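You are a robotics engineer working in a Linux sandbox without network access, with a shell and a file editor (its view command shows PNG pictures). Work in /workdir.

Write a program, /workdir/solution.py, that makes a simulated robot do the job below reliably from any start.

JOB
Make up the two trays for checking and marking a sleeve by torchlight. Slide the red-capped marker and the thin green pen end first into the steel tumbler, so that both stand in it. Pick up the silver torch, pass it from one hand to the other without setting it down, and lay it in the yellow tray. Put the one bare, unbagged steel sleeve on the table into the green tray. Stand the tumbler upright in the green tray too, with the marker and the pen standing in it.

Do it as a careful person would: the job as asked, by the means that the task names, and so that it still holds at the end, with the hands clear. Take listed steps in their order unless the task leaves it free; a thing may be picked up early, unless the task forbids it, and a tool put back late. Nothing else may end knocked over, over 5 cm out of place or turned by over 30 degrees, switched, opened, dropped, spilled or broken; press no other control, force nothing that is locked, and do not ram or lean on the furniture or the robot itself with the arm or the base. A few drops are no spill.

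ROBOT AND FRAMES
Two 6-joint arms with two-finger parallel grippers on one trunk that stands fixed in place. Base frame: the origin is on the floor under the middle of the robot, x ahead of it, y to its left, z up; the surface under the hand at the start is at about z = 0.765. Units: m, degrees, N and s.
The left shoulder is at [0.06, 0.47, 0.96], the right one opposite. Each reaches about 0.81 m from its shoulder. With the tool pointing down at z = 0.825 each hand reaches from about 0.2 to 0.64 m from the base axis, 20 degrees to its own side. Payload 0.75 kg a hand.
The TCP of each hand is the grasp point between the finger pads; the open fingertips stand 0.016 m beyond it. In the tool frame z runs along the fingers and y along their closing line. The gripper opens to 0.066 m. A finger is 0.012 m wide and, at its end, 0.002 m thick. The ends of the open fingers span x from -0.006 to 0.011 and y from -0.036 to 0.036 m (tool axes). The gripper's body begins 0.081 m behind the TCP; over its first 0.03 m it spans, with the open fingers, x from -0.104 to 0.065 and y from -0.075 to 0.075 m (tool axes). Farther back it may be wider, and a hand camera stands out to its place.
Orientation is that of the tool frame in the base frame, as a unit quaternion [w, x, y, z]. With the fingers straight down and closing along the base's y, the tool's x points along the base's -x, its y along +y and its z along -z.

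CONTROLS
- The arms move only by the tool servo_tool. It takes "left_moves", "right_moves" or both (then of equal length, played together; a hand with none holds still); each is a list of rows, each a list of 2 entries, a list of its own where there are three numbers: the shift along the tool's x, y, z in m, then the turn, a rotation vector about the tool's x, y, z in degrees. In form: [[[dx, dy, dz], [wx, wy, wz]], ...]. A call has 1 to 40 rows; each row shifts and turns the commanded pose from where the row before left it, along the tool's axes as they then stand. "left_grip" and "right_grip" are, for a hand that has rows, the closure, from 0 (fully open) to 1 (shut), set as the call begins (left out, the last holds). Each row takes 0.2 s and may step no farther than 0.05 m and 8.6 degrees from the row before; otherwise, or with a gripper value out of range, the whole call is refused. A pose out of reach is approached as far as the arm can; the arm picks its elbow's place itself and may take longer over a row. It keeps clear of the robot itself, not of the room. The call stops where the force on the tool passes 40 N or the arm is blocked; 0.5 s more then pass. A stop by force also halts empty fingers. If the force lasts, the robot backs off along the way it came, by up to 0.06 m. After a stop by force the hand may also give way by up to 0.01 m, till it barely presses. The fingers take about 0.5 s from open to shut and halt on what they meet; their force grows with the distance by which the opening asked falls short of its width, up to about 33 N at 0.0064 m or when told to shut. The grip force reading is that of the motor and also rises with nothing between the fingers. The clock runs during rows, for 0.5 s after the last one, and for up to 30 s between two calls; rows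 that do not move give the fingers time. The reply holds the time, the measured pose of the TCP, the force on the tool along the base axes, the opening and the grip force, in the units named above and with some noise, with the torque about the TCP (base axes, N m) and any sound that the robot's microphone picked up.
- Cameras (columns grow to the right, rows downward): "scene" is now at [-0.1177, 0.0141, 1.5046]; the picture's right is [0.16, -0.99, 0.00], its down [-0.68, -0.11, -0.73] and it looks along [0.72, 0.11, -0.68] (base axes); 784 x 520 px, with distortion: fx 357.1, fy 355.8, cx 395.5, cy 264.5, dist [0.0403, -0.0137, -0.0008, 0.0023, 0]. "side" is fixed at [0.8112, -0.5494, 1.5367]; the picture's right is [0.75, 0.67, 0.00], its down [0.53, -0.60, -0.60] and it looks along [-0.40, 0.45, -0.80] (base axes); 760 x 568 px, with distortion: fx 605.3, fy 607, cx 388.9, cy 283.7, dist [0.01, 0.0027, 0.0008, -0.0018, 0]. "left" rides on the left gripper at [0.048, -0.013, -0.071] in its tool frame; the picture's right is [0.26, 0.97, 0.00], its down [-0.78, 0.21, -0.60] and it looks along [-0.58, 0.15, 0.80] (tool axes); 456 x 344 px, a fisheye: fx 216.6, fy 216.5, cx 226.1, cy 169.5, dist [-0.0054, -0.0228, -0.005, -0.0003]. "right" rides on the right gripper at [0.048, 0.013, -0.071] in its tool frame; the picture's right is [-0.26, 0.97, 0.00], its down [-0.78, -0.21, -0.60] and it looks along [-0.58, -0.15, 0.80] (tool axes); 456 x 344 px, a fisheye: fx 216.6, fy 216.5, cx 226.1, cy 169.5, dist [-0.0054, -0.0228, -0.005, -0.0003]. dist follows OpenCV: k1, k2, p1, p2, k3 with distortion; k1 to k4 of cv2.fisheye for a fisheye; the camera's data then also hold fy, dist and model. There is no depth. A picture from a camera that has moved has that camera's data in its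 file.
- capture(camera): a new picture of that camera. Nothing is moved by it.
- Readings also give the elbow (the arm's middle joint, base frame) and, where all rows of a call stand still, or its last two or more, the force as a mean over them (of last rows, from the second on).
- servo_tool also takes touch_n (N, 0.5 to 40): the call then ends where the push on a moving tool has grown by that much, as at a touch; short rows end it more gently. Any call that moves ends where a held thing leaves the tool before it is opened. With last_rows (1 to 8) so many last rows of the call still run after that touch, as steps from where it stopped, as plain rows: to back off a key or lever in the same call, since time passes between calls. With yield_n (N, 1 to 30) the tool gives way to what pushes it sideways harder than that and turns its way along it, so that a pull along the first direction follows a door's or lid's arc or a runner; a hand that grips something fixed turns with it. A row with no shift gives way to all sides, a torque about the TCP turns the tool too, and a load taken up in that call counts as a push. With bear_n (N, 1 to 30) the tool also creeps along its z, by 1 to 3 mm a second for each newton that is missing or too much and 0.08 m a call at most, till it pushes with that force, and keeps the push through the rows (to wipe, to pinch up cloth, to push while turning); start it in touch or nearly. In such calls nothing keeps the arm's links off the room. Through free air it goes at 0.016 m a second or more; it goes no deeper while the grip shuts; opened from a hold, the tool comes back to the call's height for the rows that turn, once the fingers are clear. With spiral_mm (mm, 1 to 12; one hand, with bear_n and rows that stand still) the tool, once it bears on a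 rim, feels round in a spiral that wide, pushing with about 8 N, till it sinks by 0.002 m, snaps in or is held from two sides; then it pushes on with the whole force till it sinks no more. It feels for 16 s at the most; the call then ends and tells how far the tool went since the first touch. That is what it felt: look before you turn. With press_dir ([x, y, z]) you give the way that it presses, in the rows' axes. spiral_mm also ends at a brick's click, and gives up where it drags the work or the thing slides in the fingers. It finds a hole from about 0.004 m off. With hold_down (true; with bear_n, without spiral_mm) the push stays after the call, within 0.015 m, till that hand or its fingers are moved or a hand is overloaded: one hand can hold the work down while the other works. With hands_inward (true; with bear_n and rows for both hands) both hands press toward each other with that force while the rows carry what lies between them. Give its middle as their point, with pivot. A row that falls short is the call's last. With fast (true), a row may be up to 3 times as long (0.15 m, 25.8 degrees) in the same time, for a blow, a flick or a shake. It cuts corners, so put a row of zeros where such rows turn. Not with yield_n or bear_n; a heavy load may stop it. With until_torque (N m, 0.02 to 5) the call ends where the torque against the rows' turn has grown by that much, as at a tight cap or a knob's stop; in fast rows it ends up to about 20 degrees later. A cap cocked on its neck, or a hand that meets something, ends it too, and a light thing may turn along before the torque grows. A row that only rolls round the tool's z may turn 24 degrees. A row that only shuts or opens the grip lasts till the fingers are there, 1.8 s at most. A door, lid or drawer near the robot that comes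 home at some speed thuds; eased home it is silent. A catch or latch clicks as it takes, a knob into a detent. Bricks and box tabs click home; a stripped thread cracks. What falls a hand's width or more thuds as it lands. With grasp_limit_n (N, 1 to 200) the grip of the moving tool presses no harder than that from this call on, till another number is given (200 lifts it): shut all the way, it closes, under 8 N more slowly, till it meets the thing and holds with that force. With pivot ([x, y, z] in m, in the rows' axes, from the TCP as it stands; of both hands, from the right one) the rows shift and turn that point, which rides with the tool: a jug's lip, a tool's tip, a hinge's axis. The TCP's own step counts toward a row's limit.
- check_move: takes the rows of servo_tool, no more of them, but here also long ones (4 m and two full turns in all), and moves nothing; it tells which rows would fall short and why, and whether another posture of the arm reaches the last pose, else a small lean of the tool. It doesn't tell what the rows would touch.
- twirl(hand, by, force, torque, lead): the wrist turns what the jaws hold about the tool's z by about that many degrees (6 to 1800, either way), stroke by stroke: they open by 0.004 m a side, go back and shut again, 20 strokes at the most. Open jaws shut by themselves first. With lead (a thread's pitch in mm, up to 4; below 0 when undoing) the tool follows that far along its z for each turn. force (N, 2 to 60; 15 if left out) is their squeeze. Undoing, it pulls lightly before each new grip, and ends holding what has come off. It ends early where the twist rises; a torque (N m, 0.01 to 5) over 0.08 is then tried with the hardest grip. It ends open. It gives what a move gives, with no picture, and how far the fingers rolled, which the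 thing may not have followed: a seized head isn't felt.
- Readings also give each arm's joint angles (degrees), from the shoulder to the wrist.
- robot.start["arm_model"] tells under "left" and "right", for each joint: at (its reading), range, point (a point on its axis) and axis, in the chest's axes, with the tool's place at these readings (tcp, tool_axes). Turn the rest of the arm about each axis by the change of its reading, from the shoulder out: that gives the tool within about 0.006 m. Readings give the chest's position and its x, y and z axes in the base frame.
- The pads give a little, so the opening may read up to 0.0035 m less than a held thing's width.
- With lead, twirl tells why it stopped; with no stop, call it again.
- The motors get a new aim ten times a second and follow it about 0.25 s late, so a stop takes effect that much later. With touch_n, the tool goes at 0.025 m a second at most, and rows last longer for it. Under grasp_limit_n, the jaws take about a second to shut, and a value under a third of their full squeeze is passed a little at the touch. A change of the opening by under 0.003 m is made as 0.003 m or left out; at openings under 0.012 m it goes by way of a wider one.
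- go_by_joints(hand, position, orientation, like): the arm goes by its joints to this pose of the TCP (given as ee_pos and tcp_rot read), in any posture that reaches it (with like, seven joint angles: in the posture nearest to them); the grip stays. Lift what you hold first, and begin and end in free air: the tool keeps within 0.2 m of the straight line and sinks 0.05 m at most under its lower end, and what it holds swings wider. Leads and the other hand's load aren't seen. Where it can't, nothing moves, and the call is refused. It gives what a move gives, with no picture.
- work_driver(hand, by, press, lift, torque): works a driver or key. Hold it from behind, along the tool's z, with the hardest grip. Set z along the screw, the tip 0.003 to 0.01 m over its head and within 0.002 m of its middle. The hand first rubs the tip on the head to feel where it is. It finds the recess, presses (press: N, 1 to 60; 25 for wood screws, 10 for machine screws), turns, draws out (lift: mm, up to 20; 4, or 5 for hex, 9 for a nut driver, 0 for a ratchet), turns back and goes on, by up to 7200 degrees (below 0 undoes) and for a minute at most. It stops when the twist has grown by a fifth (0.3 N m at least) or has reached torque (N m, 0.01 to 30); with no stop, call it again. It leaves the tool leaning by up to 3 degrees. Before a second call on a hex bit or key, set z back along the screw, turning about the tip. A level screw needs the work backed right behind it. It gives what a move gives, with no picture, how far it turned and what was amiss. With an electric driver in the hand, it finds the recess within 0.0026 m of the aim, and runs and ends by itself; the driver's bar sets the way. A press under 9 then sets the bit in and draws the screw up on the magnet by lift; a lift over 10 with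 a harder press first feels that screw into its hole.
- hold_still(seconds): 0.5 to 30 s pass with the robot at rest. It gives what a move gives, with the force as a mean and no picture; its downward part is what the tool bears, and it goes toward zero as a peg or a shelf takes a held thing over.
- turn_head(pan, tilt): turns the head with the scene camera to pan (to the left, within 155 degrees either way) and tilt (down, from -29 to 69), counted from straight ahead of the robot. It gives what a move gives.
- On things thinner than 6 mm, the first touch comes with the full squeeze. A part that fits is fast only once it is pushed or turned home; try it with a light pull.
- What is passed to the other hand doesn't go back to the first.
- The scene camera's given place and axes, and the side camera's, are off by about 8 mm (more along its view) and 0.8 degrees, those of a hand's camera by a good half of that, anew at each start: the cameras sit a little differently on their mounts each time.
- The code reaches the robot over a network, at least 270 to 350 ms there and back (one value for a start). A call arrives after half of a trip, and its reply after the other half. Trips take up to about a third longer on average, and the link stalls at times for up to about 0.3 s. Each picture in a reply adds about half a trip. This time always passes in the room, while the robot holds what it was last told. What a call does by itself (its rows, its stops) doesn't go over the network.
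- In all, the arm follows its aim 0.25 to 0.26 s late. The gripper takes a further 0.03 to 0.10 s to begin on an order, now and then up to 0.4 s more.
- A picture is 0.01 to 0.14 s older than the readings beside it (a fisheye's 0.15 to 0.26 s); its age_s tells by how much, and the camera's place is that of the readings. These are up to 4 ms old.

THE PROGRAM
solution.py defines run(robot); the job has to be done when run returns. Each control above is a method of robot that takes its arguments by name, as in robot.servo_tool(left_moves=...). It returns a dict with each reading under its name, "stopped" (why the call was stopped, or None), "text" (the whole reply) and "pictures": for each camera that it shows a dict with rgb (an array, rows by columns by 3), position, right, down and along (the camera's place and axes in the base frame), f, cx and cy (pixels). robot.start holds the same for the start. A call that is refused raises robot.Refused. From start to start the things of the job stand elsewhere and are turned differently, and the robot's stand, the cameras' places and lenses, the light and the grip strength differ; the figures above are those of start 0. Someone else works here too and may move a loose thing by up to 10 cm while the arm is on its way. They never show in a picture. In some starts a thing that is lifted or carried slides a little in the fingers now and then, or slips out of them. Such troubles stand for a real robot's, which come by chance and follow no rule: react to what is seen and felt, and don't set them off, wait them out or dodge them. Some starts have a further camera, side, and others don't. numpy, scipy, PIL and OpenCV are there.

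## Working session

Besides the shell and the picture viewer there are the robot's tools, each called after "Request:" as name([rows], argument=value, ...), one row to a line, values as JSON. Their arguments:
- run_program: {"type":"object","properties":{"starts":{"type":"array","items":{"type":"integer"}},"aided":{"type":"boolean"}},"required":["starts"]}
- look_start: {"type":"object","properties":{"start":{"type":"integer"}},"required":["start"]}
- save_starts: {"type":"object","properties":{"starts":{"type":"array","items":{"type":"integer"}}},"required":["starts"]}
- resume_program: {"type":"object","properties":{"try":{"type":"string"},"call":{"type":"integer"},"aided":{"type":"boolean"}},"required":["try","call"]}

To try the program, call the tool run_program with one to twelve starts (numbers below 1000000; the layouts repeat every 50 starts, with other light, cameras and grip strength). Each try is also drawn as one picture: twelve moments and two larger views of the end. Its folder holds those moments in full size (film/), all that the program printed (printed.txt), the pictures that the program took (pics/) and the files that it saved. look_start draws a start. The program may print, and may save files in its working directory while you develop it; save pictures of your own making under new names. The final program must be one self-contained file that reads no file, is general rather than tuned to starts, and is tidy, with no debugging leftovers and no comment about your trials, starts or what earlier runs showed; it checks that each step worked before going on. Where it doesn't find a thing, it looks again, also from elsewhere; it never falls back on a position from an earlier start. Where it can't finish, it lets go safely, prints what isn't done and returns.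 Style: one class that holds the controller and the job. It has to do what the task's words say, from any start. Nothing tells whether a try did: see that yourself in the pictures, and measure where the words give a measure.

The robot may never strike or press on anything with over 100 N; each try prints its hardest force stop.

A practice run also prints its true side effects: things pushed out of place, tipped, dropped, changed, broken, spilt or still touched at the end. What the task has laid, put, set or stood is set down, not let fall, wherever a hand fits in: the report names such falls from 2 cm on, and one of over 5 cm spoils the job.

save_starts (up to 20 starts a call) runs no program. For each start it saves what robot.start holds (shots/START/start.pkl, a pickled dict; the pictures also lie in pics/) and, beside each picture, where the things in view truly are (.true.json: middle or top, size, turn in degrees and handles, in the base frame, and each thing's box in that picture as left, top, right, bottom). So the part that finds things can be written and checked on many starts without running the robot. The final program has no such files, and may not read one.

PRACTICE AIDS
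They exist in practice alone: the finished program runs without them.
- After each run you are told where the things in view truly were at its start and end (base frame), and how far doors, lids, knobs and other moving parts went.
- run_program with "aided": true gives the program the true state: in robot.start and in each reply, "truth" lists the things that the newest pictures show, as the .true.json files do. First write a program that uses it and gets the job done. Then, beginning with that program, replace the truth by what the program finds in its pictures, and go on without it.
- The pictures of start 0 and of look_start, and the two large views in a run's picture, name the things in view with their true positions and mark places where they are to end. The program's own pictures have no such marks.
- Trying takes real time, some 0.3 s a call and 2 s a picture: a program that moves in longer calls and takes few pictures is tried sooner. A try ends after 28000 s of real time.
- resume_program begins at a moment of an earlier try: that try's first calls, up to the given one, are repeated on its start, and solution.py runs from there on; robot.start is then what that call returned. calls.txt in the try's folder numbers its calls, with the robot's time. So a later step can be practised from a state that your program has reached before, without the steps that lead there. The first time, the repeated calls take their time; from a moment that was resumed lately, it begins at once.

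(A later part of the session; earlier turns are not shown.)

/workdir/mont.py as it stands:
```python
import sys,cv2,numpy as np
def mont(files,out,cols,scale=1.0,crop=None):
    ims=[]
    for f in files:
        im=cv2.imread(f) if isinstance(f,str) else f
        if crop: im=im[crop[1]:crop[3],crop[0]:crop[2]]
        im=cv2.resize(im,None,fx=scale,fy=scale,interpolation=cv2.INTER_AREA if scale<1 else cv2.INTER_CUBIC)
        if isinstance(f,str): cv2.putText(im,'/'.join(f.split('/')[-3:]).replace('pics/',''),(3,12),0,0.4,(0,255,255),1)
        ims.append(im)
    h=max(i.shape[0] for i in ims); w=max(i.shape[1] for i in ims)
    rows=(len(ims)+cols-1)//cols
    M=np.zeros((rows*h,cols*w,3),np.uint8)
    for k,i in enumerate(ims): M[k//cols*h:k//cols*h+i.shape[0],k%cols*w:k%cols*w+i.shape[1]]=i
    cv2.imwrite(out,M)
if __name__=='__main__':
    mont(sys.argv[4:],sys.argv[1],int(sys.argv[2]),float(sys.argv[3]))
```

View /workdir/v/a.png

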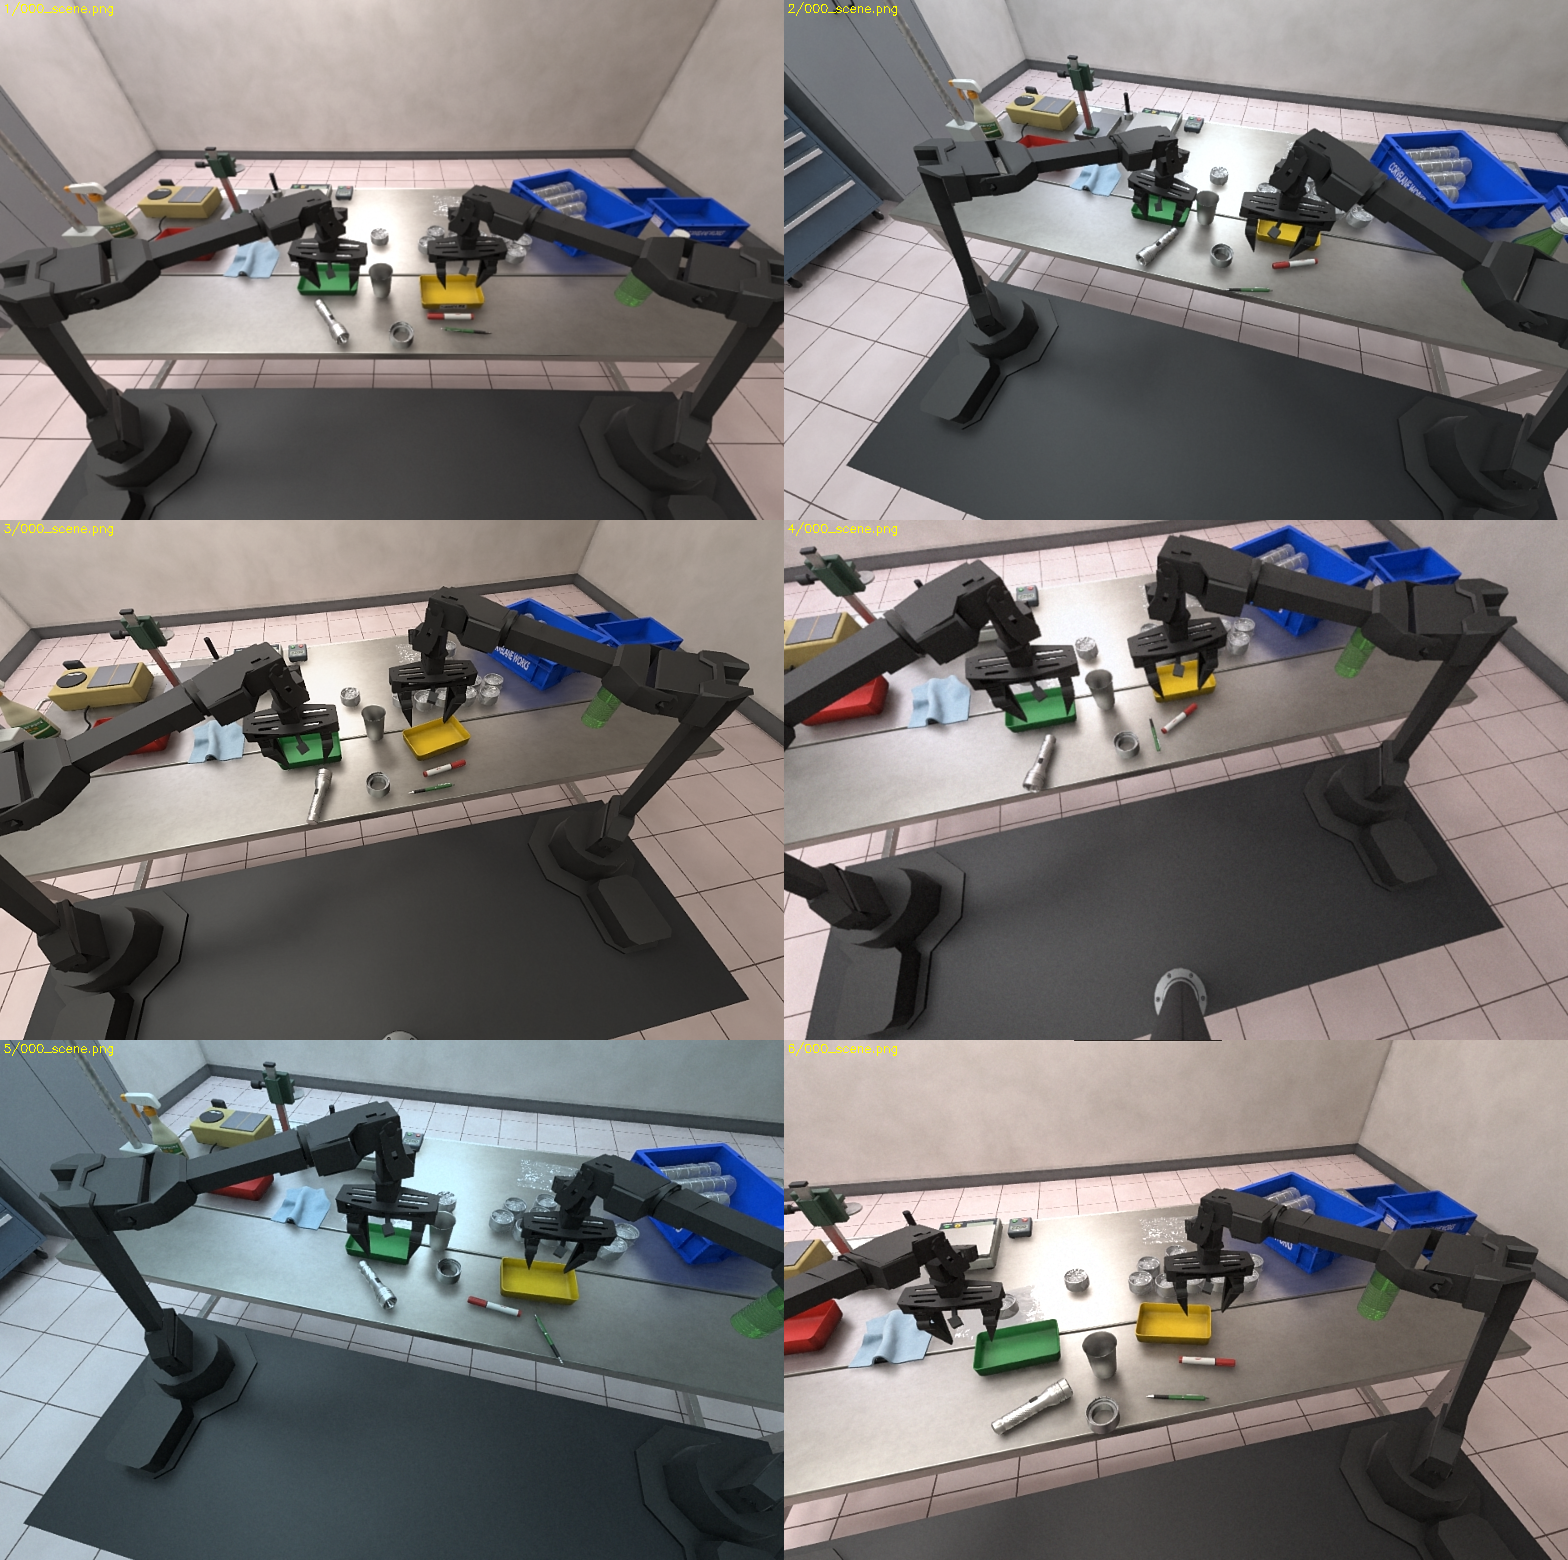

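```bash
cd /workdir; python3 mont.py v/a.png 2 1.0 shots/{1,6,9,21,31,39}/pics/000_side.png; python3 mont.py v/b.png 3 1.25 shots/{2,6,9,23,31,39}/pics/000_{left,right}.png
```

```text
(no output)
```

View /workdir/v/a.png

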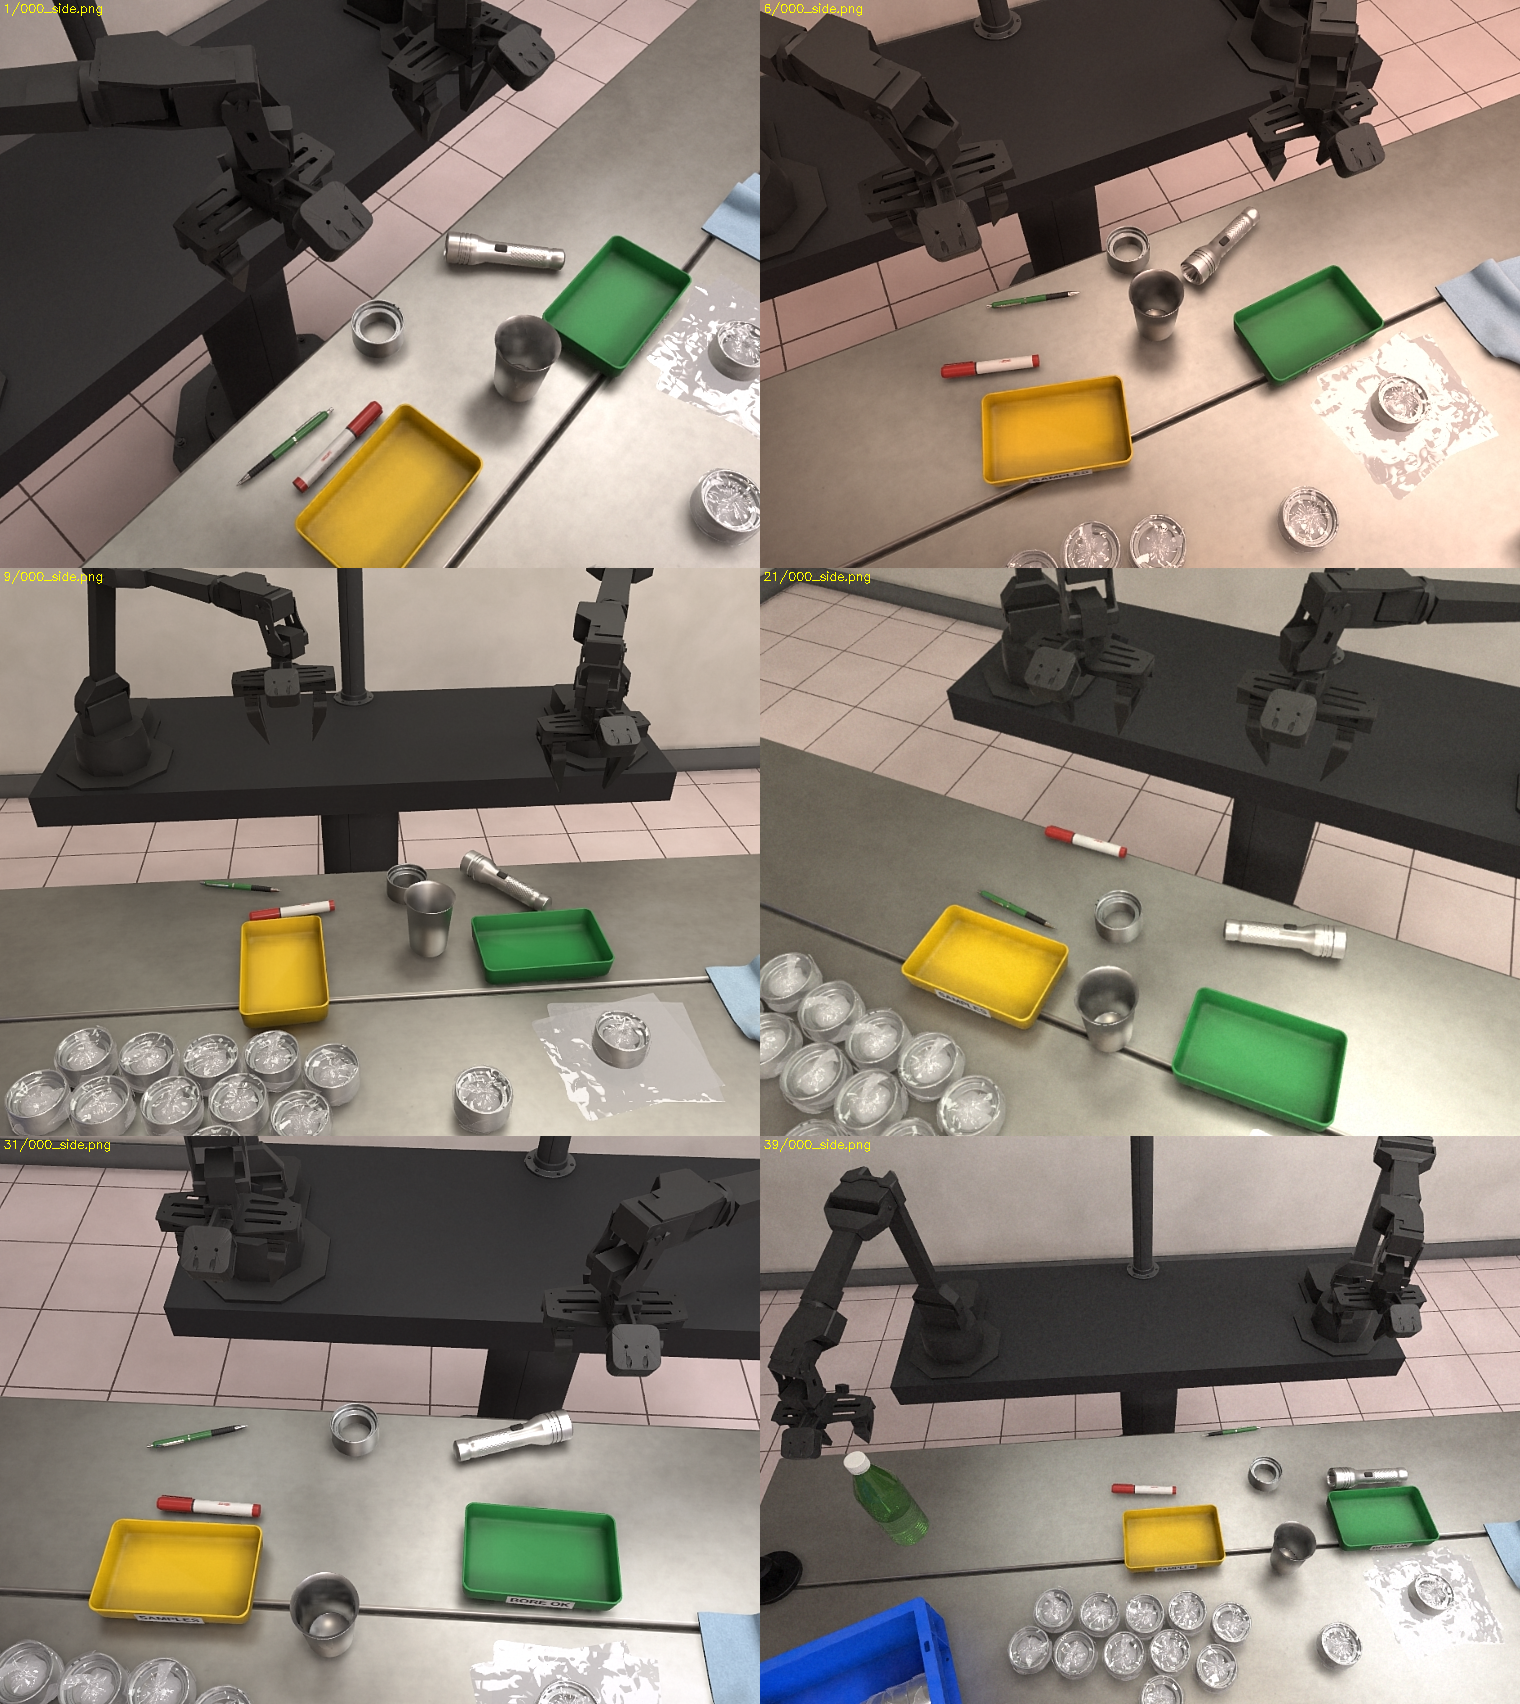

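View /workdir/v/b.png

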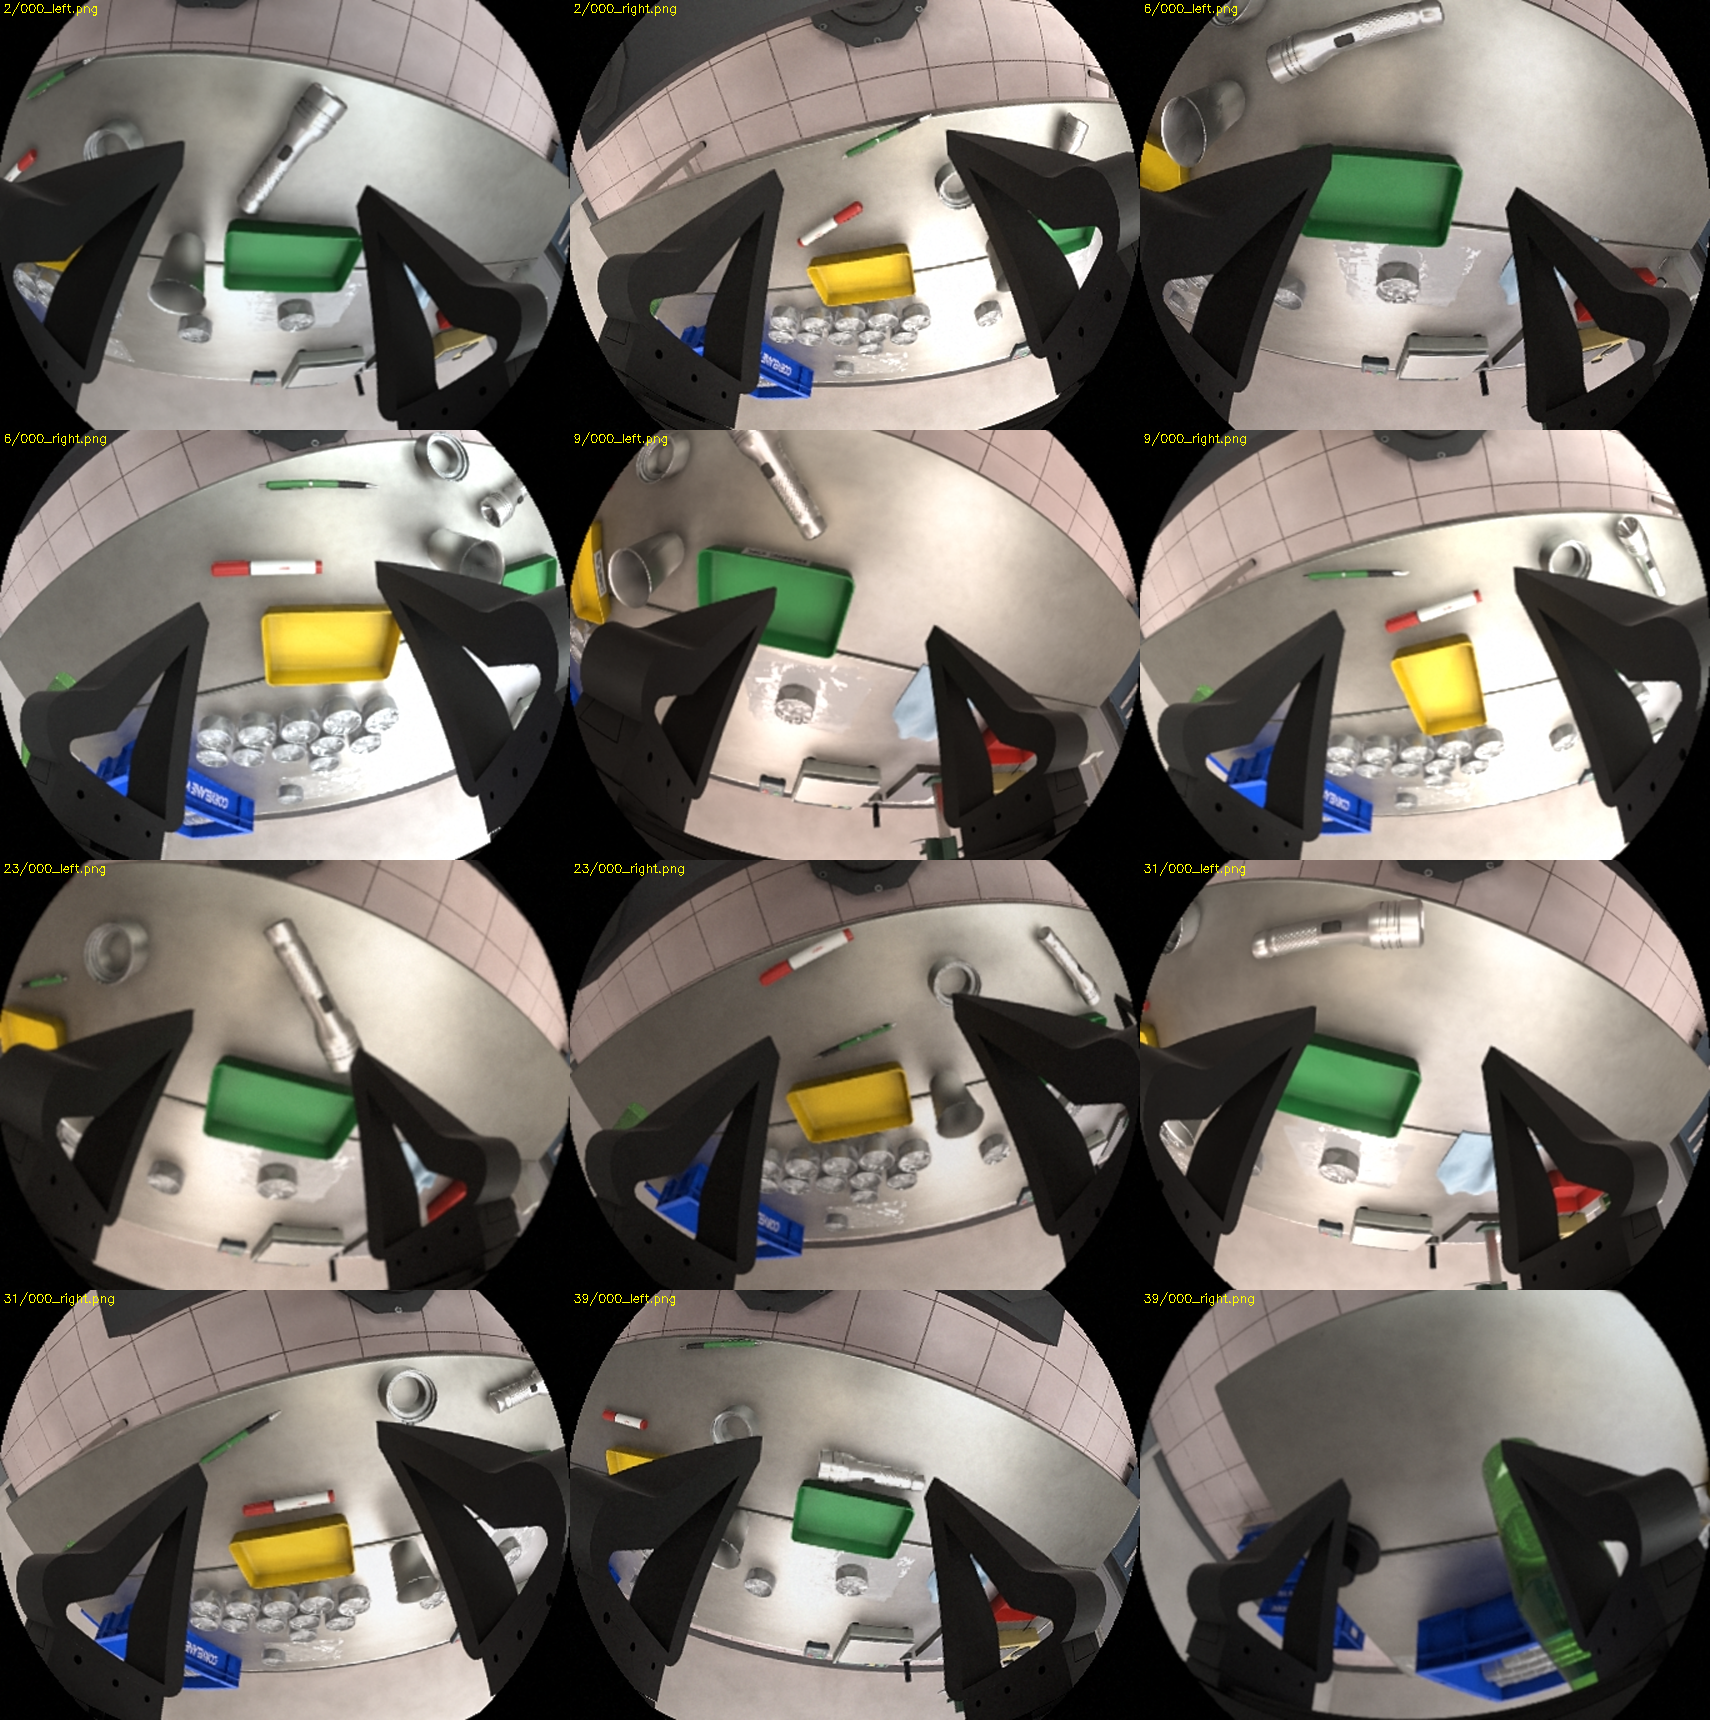

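```bash
cd /workdir; cat > tab2.py <<'E'
import json,pickle,glob,os,numpy as np
for s in range(40):
    th={}
    for f in glob.glob(f'shots/{s}/pics/*.true.json'):
        for t in json.load(open(f))['things']:
            if 'centre' in t: th[t['name']]=t
    out=f"{s:2d} "
    for n in ['marker pen','pen','steel tumbler','bare steel sleeve','green bore-ok tray','torch','yellow sample tray']:
        t=th.get(n)
        if t:
            c=np.array(t['centre'][:2])
            out+= f"{n[:3]} L{np.linalg.norm(c-[.06,.47]):.2f} R{np.linalg.norm(c-[.06,-.47]):.2f} | "
    print(out)
E
python3 tab2.py
cat > solution.py <<'E'
import numpy as np, pickle, time
from scipy.spatial.transform import Rotation as Rot
def run(robot):
    log=[]
    def show(tag,r):
        print('==',tag, 'stopped',r['stopped'], 'pics',list(r.get('pictures',{})), 'keys',[k for k in r if k not in robot.start])
        print(r['text'])
        log.append((tag,r))
    z=[[0,0,0],[0,0,0]]
    print([a for a in dir(robot) if not a.startswith('_')])
    show('still',robot.servo_tool(left_moves=[z]))
    show('down',robot.servo_tool(left_moves=[[[0,0,0.02],[0,0,0]]]*3))
    show('still',robot.servo_tool(left_moves=[z]*3))
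    show('still',robot.servo_tool(left_moves=[z]*3))
    show('hold',robot.hold_still(seconds=1))
    show('cap',robot.capture(camera='left'))
    show('head',robot.turn_head(pan=0,tilt=45))
    show('chk',robot.check_move(left_moves=[[[-0.3,0,0.02],[0,0,0]]]))
    show('joints',robot.go_by_joints(hand='right',position=[0.3,-0.3,1.0],orientation=[0,0,1,0]))
    show('shut',robot.servo_tool(right_moves=[z],right_grip=1.0))
    show('both',robot.servo_tool(right_moves=[z],left_moves=[z],right_grip=0.7))
    pickle.dump(log,open('log.pkl','wb'))
E
```

```text
 0 mar L0.79 R0.39 | pen L0.70 R0.46 | ste L0.82 R0.70 | bar L0.64 R0.53 | gre L0.61 R0.77 | tor L0.48 R0.69 | yel L0.93 R0.53 | 
 1 mar L0.73 R0.48 | pen L0.74 R0.41 | ste L0.63 R0.70 | bar L0.56 R0.54 | gre L0.56 R0.85 | tor L0.44 R0.75 | yel L0.78 R0.54 | 
 2 mar L0.78 R0.52 | pen L0.61 R0.51 | ste L0.66 R0.81 | bar L0.59 R0.65 | gre L0.59 R0.92 | tor L0.46 R0.80 | yel L0.84 R0.64 | 
 3 mar L0.82 R0.40 | pen L0.74 R0.38 | ste L0.78 R0.66 | bar L0.62 R0.52 | gre L0.61 R0.77 | tor L0.48 R0.65 | yel L0.88 R0.50 | 
 4 mar L0.74 R0.49 | pen L0.65 R0.52 | ste L0.66 R0.71 | bar L0.56 R0.57 | gre L0.56 R0.85 | tor L0.40 R0.77 | yel L0.84 R0.58 | 
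 5 mar L0.69 R0.50 | pen L0.78 R0.36 | ste L0.69 R0.76 | bar L0.63 R0.65 | gre L0.56 R0.85 | tor L0.44 R0.75 | yel L0.83 R0.52 | 
 6 mar L0.79 R0.44 | pen L0.67 R0.44 | ste L0.60 R0.63 | bar L0.52 R0.57 | gre L0.56 R0.84 | tor L0.44 R0.72 | yel L0.81 R0.58 | 
 7 mar L0.73 R0.51 | pen L0.69 R0.42 | ste L0.76 R0.69 | bar L0.63 R0.61 | gre L0.56 R0.85 | tor L0.48 R0.77 | yel L0.85 R0.58 | 
 8 mar L0.80 R0.41 | pen L0.68 R0.47 | ste L0.66 R0.66 | bar L0.58 R0.54 | gre L0.57 R0.80 | tor L0.43 R0.70 | yel L0.88 R0.50 | 
 9 mar L0.72 R0.53 | pen L0.76 R0.42 | ste L0.62 R0.74 | bar L0.54 R0.64 | gre L0.57 R0.89 | tor L0.44 R0.79 | yel L0.81 R0.64 | 
10 mar L0.77 R0.49 | pen L0.74 R0.43 | ste L0.63 R0.69 | bar L0.65 R0.56 | gre L0.56 R0.85 | tor L0.43 R0.70 | yel L0.84 R0.58 | 
11 mar L0.78 R0.41 | pen L0.65 R0.47 | ste L0.65 R0.70 | bar L0.54 R0.60 | gre L0.53 R0.85 | tor L0.39 R0.76 | yel L0.81 R0.57 | 
12 mar L0.76 R0.51 | pen L0.82 R0.38 | ste L0.70 R0.75 | bar L0.58 R0.54 | gre L0.56 R0.85 | tor L0.46 R0.76 | yel L0.84 R0.58 | 
13 mar L0.62 R0.52 | pen L0.73 R0.38 | ste L0.62 R0.74 | bar L0.54 R0.66 | gre L0.54 R0.89 | tor L0.36 R0.81 | yel L0.77 R0.59 | 
14 mar L0.73 R0.49 | pen L0.71 R0.39 | ste L0.69 R0.71 | bar L0.52 R0.60 | gre L0.56 R0.85 | tor L0.44 R0.76 | yel L0.84 R0.58 | 
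15 mar L0.74 R0.53 | pen L0.61 R0.48 | ste L0.68 R0.73 | bar L0.51 R0.63 | gre L0.55 R0.84 | tor L0.40 R0.78 | yel L0.80 R0.60 | 
16 mar L0.67 R0.50 | pen L0.75 R0.41 | ste L0.70 R0.73 | bar L0.61 R0.57 | gre L0.56 R0.85 | tor L0.45 R0.68 | yel L0.86 R0.55 | 
17 mar L0.82 R0.42 | pen L0.70 R0.39 | ste L0.66 R0.74 | bar L0.57 R0.55 | gre L0.54 R0.86 | tor L0.43 R0.76 | yel L0.80 R0.56 | 
18 mar L0.77 R0.49 | pen L0.64 R0.47 | ste L0.69 R0.74 | bar L0.55 R0.61 | gre L0.56 R0.85 | tor L0.46 R0.76 | yel L0.84 R0.58 | 
19 mar L0.72 R0.52 | pen L0.78 R0.42 | ste L0.70 R0.65 | bar L0.56 R0.61 | gre L0.61 R0.83 | tor L0.45 R0.79 | yel L0.87 R0.62 | 
20 mar L0.73 R0.44 | pen L0.79 R0.48 | ste L0.73 R0.71 | bar L0.60 R0.59 | gre L0.56 R0.85 | tor L0.41 R0.77 | yel L0.84 R0.58 | 
21 mar L0.77 R0.38 | pen L0.87 R0.50 | ste L0.79 R0.70 | bar L0.73 R0.54 | gre L0.65 R0.80 | tor L0.52 R0.68 | yel L0.91 R0.60 | 
22 mar L0.64 R0.52 | pen L0.72 R0.41 | ste L0.69 R0.69 | bar L0.51 R0.58 | gre L0.54 R0.85 | tor L0.43 R0.74 | yel L0.86 R0.57 | 
23 mar L0.72 R0.38 | pen L0.76 R0.50 | ste L0.73 R0.68 | bar L0.59 R0.57 | gre L0.56 R0.85 | tor L0.43 R0.76 | yel L0.84 R0.58 | 
24 mar L0.82 R0.51 | pen L0.77 R0.38 | ste L0.70 R0.74 | bar L0.62 R0.59 | tor L0.44 R0.75 | 
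25 mar L0.57 R0.68 | pen L0.56 R0.56 | ste L0.67 R0.85 | bar L0.44 R0.66 | gre L0.52 R0.93 | tor L0.39 R0.85 | yel L0.75 R0.58 | 
26 mar L0.78 R0.47 | pen L0.78 R0.34 | ste L0.69 R0.72 | bar L0.59 R0.55 | gre L0.52 R0.81 | tor L0.43 R0.66 | yel L0.84 R0.58 | 
27 mar L0.74 R0.52 | pen L0.68 R0.44 | ste L0.67 R0.74 | bar L0.55 R0.58 | gre L0.54 R0.85 | tor L0.39 R0.71 | yel L0.84 R0.58 | 
28 mar L0.78 R0.46 | pen L0.79 R0.38 | ste L0.79 R0.68 | bar L0.66 R0.52 | gre L0.63 R0.84 | tor L0.50 R0.68 | yel L0.91 R0.59 | 
29 mar L0.68 R0.43 | pen L0.86 R0.37 | ste L0.71 R0.64 | bar L0.63 R0.56 | gre L0.59 R0.77 | tor L0.44 R0.69 | yel L0.89 R0.54 | 
30 mar L0.83 R0.42 | pen L0.69 R0.41 | ste L0.65 R0.69 | bar L0.54 R0.59 | gre L0.56 R0.85 | tor L0.41 R0.73 | yel L0.84 R0.55 | 
31 mar L1.04 R0.41 | pen L1.04 R0.31 | ste L0.97 R0.59 | bar L0.83 R0.33 | gre L0.70 R0.62 | tor L0.62 R0.48 | yel L1.10 R0.51 | 
32 mar L0.81 R0.42 | pen L0.80 R0.32 | ste L0.82 R0.70 | bar L0.65 R0.46 | gre L0.61 R0.77 | tor L0.53 R0.60 | yel L0.89 R0.52 | 
33 mar L0.68 R0.53 | pen L0.52 R0.60 | ste L0.63 R0.93 | bar L0.42 R0.71 | gre L0.50 R1.02 | tor L0.37 R0.89 | yel L0.69 R0.69 | 
34 mar L0.82 R0.42 | pen L0.71 R0.41 | ste L0.62 R0.70 | bar L0.68 R0.63 | gre L0.53 R0.85 | tor L0.41 R0.77 | yel L0.84 R0.58 | 
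35 mar L0.82 R0.41 | pen L0.76 R0.37 | ste L0.71 R0.61 | bar L0.57 R0.51 | gre L0.58 R0.81 | tor L0.50 R0.69 | yel L0.87 R0.50 | 
36 mar L0.73 R0.48 | pen L0.77 R0.37 | ste L0.64 R0.63 | bar L0.58 R0.57 | gre L0.56 R0.84 | tor L0.42 R0.71 | yel L0.83 R0.52 | 
37 mar L0.80 R0.42 | pen L0.58 R0.51 | ste L0.70 R0.69 | bar L0.57 R0.60 | gre L0.58 R0.81 | tor L0.38 R0.79 | yel L0.80 R0.55 | 
38 mar L0.66 R0.55 | pen L0.65 R0.49 | ste L0.69 R0.82 | bar L0.49 R0.64 | gre L0.52 R0.93 | tor L0.35 R0.84 | yel L0.76 R0.62 | 
39 mar L0.65 R0.58 | pen L0.40 R0.68 | ste L0.62 R0.89 | bar L0.46 R0.78 | gre L0.50 R1.02 | tor L0.40 R0.99 | 
```

Request:
run_program(starts=[0], aided=true)

```text
start 0: the program ran to its end; ended at 14 s after 11 calls; force stops 0; side effects: none; picture: runs/003_start0/film.png
truly, at the start (base frame, m): marker pen middle [0.386, -0.253, 0.774], turned 135.0 degrees; tumbler top [0.651, -0.092, 0.769], turned -68.0 degrees; pen middle [0.391, -0.148, 0.77], turned 0.0 degrees; torch middle [0.396, 0.131, 0.787], turned 70.0 degrees; yellow sample tray top [0.565, -0.316, 0.767], turned -79.0 degrees; bare steel sleeve middle [0.411, -0.067, 0.782], turned -111.0 degrees; green bore-ok tray top [0.56, 0.12, 0.767], turned 90.0 degrees; steel tumbler middle [0.651, -0.092, 0.814], turned -68.0 degrees; green bore-ok tray middle [0.56, 0.12, 0.782], turned 90.0 degrees; yellow sample tray middle [0.565, -0.316, 0.782], turned -79.0 degrees
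truly, at the end (base frame, m): marker pen middle [0.386, -0.253, 0.774], turned 135.0 degrees; tumbler top [0.651, -0.092, 0.769], turned -68.0 degrees; pen middle [0.391, -0.148, 0.77], turned 0.0 degrees; torch middle [0.396, 0.131, 0.787], turned 70.0 degrees; yellow sample tray top [0.565, -0.316, 0.767], turned -79.0 degrees; bare steel sleeve middle [0.411, -0.067, 0.782], turned -111.0 degrees; green bore-ok tray top [0.56, 0.12, 0.767], turned 90.0 degrees; steel tumbler middle [0.651, -0.092, 0.814], turned -68.0 degrees; green bore-ok tray middle [0.56, 0.12, 0.782], turned 90.0 degrees; yellow sample tray middle [0.565, -0.316, 0.782], turned -79.0 degrees; bagged steel sleeve middle [0.715, 0.16, 0.785], turned 130.0 degrees; milky bag middle [0.716, 0.178, 0.767]; milky bag middle [0.719, 0.168, 0.766]
ght_contact_force: [10.4, 9.6, 2.7]
right_wrist_torque: [-0.21, 0.17, -0.03]
right_grip_width: 0.0661
right_grasp_force: 0.0
right_joint angles: [35.5, -9.3, 0.0, 113.4, -0.1, 77.5, 35.5]
right_elbow: [0.0679, -0.464, 1.266]
chest position: [0.0001, -0.0001, 0.9601]
chest axes: [[1.0, 0.0, 0.0], [0.0, 1.0, 0.0], [0.0, 0.0, 1.0]]
head pan, tilt: [0.0, 45.0]
== shut stopped None pics [] keys ['left_mean force', 'right_mean force', "right joints allow a turn about the tool's z of"]
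time_s: 12.6
left_ee_pos: [0.3454, 0.078, 0.9711]
left_tcp_rot: [-0.007, 0.0, 1.0, 0.01]
left_contact_force: [6.4, -9.3, 0.5]
left_mean force: [6.14, -8.45, 1.23]
left_wrist_torque: [0.21, 0.1, -0.01]
left_grip_width: 0.0661
left_grasp_force: 0.1
left_joint angles: [54.0, 27.5, 0.0, 67.8, 0.0, 86.1, 53.9]
left_elbow: [0.1731, 0.3149, 1.199]
right_ee_pos: [0.3, -0.2993, 0.9919]
right_tcp_rot: [-0.011, -0.001, 1.0, -0.009]
right_contact_force: [10.2, 8.1, 1.7]
right_mean force: [10.36, 8.29, 2.65]
right_wrist_torque: [-0.12, 0.18, -0.02]
right_grip_width: 0.0
right_grasp_force: 25.7
right_joint angles: [35.4, -9.5, 0.0, 113.8, 0.0, 77.3, 35.3]
right_elbow: [0.0682, -0.4651, 1.2659]
right joints allow a turn about the tool's z of: [140.0, -210.0]
chest position: [0.0001, -0.0001, 0.9601]
chest axes: [[1.0, 0.0, 0.0], [0.0, 1.0, 0.0], [0.0, 0.0, 1.0]]
head pan, tilt: [0.0, 45.0]
== both stopped None pics [] keys ['left_mean force', 'right_mean force', "left joints allow a turn about the tool's z of", "right joints allow a turn about the tool's z of"]
time_s: 13.8
left_ee_pos: [0.3454, 0.078, 0.9712]
left_tcp_rot: [-0.007, 0.0, 1.0, 0.01]
left_contact_force: [5.8, -7.7, 1.9]
left_mean force: [5.76, -7.95, 0.7]
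left_wrist_torque: [0.2, 0.14, 0.01]
left_grip_width: 0.0661
left_grasp_force: 0.0
left_joint angles: [54.0, 27.5, 0.0, 67.9, 0.0, 86.1, 53.9]
left_elbow: [0.1731, 0.3149, 1.199]
right_ee_pos: [0.2999, -0.2993, 0.9918]
right_tcp_rot: [-0.01, -0.001, 1.0, -0.009]
right_contact_force: [10.7, 8.2, 3.4]
right_mean force: [10.78, 7.96, 2.7]
right_wrist_torque: [-0.14, 0.28, -0.02]
right_grip_width: 0.0199
right_grasp_force: 0.1
right_joint angles: [35.4, -9.5, 0.0, 113.8, 0.0, 77.3, 35.3]
right_elbow: [0.0682, -0.4651, 1.2659]
left joints allow a turn about the tool's z of: [220.0, -120.0]
right joints allow a turn about the tool's z of: [140.0, -210.0]
chest position: [0.0001, -0.0001, 0.9601]
chest axes: [[1.0, 0.0, 0.0], [0.0, 1.0, 0.0], [0.0, 0.0, 1.0]]
head pan, tilt: [0.0, 45.0]
```

```bash
cd /workdir; ls -R runs/003_start0 | head -40; grep -v "^right_\|^chest\|^head\|elbow" runs/003_start0/printed.txt | head -130; cat runs/003_start0/calls.txt
```

```text
runs/003_start0:
calls.txt
film
film.png
log.pkl
pics
printed.txt
solution.py

runs/003_start0/film:
00_0s.png
01_0s.png
02_5s.png
03_5s.png
04_5s.png
05_5s.png
06_11s.png
07_11s.png
08_11s.png
09_11s.png
10_14s.png
11_14s.png

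runs/003_start0/pics:
000_left.json
000_left.png
000_right.json
000_right.png
000_scene.json
000_scene.png
000_side.json
000_side.png
007_left.json
007_left.png
['Refused', 'start']
== still stopped None pics [] keys ['left_mean force', 'right_mean force', "left joints allow a turn about the tool's z of"]
time_s: 0.9
left_ee_pos: [0.3458, 0.0773, 1.037]
left_tcp_rot: [-0.004, 0.0, 1.0, 0.007]
left_contact_force: [-10.7, 14.9, -8.8]
left_mean force: [-10.81, 14.19, -9.14]
left_wrist_torque: [-0.35, -0.27, 0.02]
left_grip_width: 0.0661
left_grasp_force: 0.1
left_joint angles: [54.0, 27.5, 0.0, 55.1, 0.0, 98.3, 53.9]
left joints allow a turn about the tool's z of: [220.0, -120.0]
== down stopped None pics [] keys ["left joints allow a turn about the tool's z of"]
time_s: 2.3
left_ee_pos: [0.3456, 0.0773, 0.9717]
left_tcp_rot: [-0.008, 0.0, 1.0, 0.01]
left_contact_force: [10.4, -13.5, 3.1]
left_wrist_torque: [0.32, 0.19, -0.04]
left_grip_width: 0.0661
left_grasp_force: 0.0
left_joint angles: [54.0, 27.7, 0.0, 67.4, 0.0, 86.5, 53.9]
left joints allow a turn about the tool's z of: [220.0, -120.0]
== still stopped None pics [] keys ['left_mean force', 'right_mean force', "left joints allow a turn about the tool's z of"]
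time_s: 3.8
left_ee_pos: [0.3457, 0.0776, 0.9708]
left_tcp_rot: [-0.008, 0.0, 1.0, 0.01]
left_contact_force: [9.9, -13.9, 4.0]
left_mean force: [10.65, -14.73, 3.89]
left_wrist_torque: [0.37, 0.21, -0.06]
left_grip_width: 0.0661
left_grasp_force: 0.0
left_joint angles: [54.0, 27.7, 0.0, 67.6, 0.0, 86.2, 53.9]
left joints allow a turn about the tool's z of: [220.0, -120.0]
== still stopped None pics [] keys ['left_mean force', 'right_mean force', "left joints allow a turn about the tool's z of"]
time_s: 5.4
left_ee_pos: [0.3456, 0.0777, 0.9707]
left_tcp_rot: [-0.008, 0.0, 1.0, 0.01]
left_contact_force: [8.7, -12.2, 2.9]
left_mean force: [9.57, -13.15, 3.34]
left_wrist_torque: [0.33, 0.21, -0.01]
left_grip_width: 0.0661
left_grasp_force: 0.2
left_joint angles: [54.0, 27.6, 0.0, 67.7, 0.0, 86.2, 53.9]
left joints allow a turn about the tool's z of: [220.0, -120.0]
== hold stopped None pics [] keys ['left_mean force', 'right_mean force']
time_s: 7.2
left_ee_pos: [0.3455, 0.0778, 0.9708]
left_tcp_rot: [-0.008, 0.0, 1.0, 0.01]
left_contact_force: [8.3, -11.5, 1.8]
left_mean force: [8.58, -11.92, 2.77]
left_wrist_torque: [0.3, 0.18, -0.01]
left_grip_width: 0.0661
left_grasp_force: 0.0
left_joint angles: [54.0, 27.6, 0.0, 67.7, 0.0, 86.2, 53.9]
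== cap stopped None pics ['left'] keys ['taken']
taken
== head stopped None pics [] keys []
time_s: 9.1
left_ee_pos: [0.3455, 0.0779, 0.9709]
left_tcp_rot: [-0.008, 0.0, 1.0, 0.01]
left_contact_force: [6.6, -10.8, 2.4]
left_wrist_torque: [0.29, 0.1, -0.01]
left_grip_width: 0.0661
left_grasp_force: 0.0
left_joint angles: [54.0, 27.6, 0.0, 67.8, 0.0, 86.2, 53.9]
== chk stopped None pics [] keys ['left hand would fall short']
left hand would fall short: row 1 (row 1: the arm is stretched; short by 0.175 m and 0.0 degrees; no clear posture reaches the last pose from here)
== joints stopped None pics [] keys []
time_s: 11.1
left_ee_pos: [0.3454, 0.0779, 0.971]
left_tcp_rot: [-0.008, 0.0, 1.0, 0.01]
left_contact_force: [6.4, -8.3, 0.4]
left_wrist_torque: [0.25, 0.14, 0.01]
left_grip_width: 0.0661
left_grasp_force: 0.1
left_joint angles: [54.0, 27.5, 0.0, 67.8, 0.0, 86.2, 53.9]
== shut stopped None pics [] keys ['left_mean force', 'right_mean force', "right joints allow a turn about the tool's z of"]
time_s: 12.6
left_ee_pos: [0.3454, 0.078, 0.9711]
left_tcp_rot: [-0.007, 0.0, 1.0, 0.01]
left_contact_force: [6.4, -9.3, 0.5]
left_mean force: [6.14, -8.45, 1.23]
left_wrist_torque: [0.21, 0.1, -0.01]
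left_grip_width: 0.0661
left_grasp_force: 0.1
left_joint angles: [54.0, 27.5, 0.0, 67.8, 0.0, 86.1, 53.9]
right joints allow a turn about the tool's z of: [140.0, -210.0]
== both stopped None pics [] keys ['left_mean force', 'right_mean force', "left joints allow a turn about the tool's z of", "right joints allow a turn about the tool's z of"]
time_s: 13.8
left_ee_pos: [0.3454, 0.078, 0.9712]
left_tcp_rot: [-0.007, 0.0, 1.0, 0.01]
left_contact_force: [5.8, -7.7, 1.9]
left_mean force: [5.76, -7.95, 0.7]
left_wrist_torque: [0.2, 0.14, 0.01]
left_grip_width: 0.0661
left_grasp_force: 0.0
left_joint angles: [54.0, 27.5, 0.0, 67.9, 0.0, 86.1, 53.9]
left joints allow a turn about the tool's z of: [220.0, -120.0]
right joints allow a turn about the tool's z of: [140.0, -210.0]
1 0.9 s servo_tool
2 2.3 s servo_tool
3 3.8 s servo_tool
4 5.4 s servo_tool
5 7.2 s hold_still
6 7.5 s capture
7 9.1 s turn_head
8 9.4 s check_move
9 11.1 s go_by_joints
10 12.6 s servo_tool
11 13.8 s servo_tool
```

```bash
cd /workdir; python3 - <<'E'
import json,glob
for s in [39,31,6,9]:
    seen={}
    for f in glob.glob(f'shots/{s}/pics/*.true.json'):
        for t in json.load(open(f))['things']:
            if 'centre' in t and t['name'] not in ['marker pen','pen','torch','bare steel sleeve','steel tumbler','yellow sample tray']: seen[(t['name'],tuple(t['centre']))]=t
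    for t in seen.values(): print(s,t['name'],t['centre'],t['size'],t['foot_top_z'])
E
python3 mont.py v/a.png 2 1.0 shots/{39,31,33,25}/pics/000_scene.png
python3 - <<'E'
import cv2,json,numpy as np,sys
sys.path.insert(0,'/workdir')
from mont import mont
ims=[]
for s,n in [(1,'torch'),(21,'torch'),(31,'torch'),(1,'bare steel sleeve'),(21,'bare steel sleeve'),(1,'steel tumbler'),(6,'steel tumbler'),(31,'pen'),(31,'marker pen')]:
    T=json.load(open(f'/workdir/shots/{s}/pics/000_side.true.json'))['things']
    t=[t for t in T if t['name']==n and 'box' in t][0]
    b=t['box']; cx,cy=(b[0]+b[2])//2,(b[1]+b[3])//2
    im=cv2.imread(f'/workdir/shots/{s}/pics/000_side.png')
    ims.append(cv2.getRectSubPix(im,(130,110),(cx,cy)))
mont(ims,'/workdir/v/b.png',3,3.5)
E
```

```text
39 lid [0.5, -0.52, 1.013] [0.033, 0.033, 0.016] [1.005, 1.021]
39 green water bottle [0.5, -0.52, 0.891] [0.074, 0.074, 0.253] [0.765, 1.018]
39 black bore gauge peg [0.58, -0.755, 0.794] [0.1, 0.1, 0.058] [0.765, 0.823]
39 green bore-ok tray [0.56, 0.42, 0.782] [0.19, 0.12, 0.035] [0.765, 0.8]
31 green bore-ok tray [0.526, -0.058, 0.782] [0.19, 0.12, 0.035] [0.765, 0.8]
31 bagged steel sleeve [0.715, -0.04, 0.785] [0.07, 0.07, 0.036] [0.767, 0.803]Traceback (most recent call last):
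  File "<stdin>", line 7, in <module>
KeyError: 'size'
```

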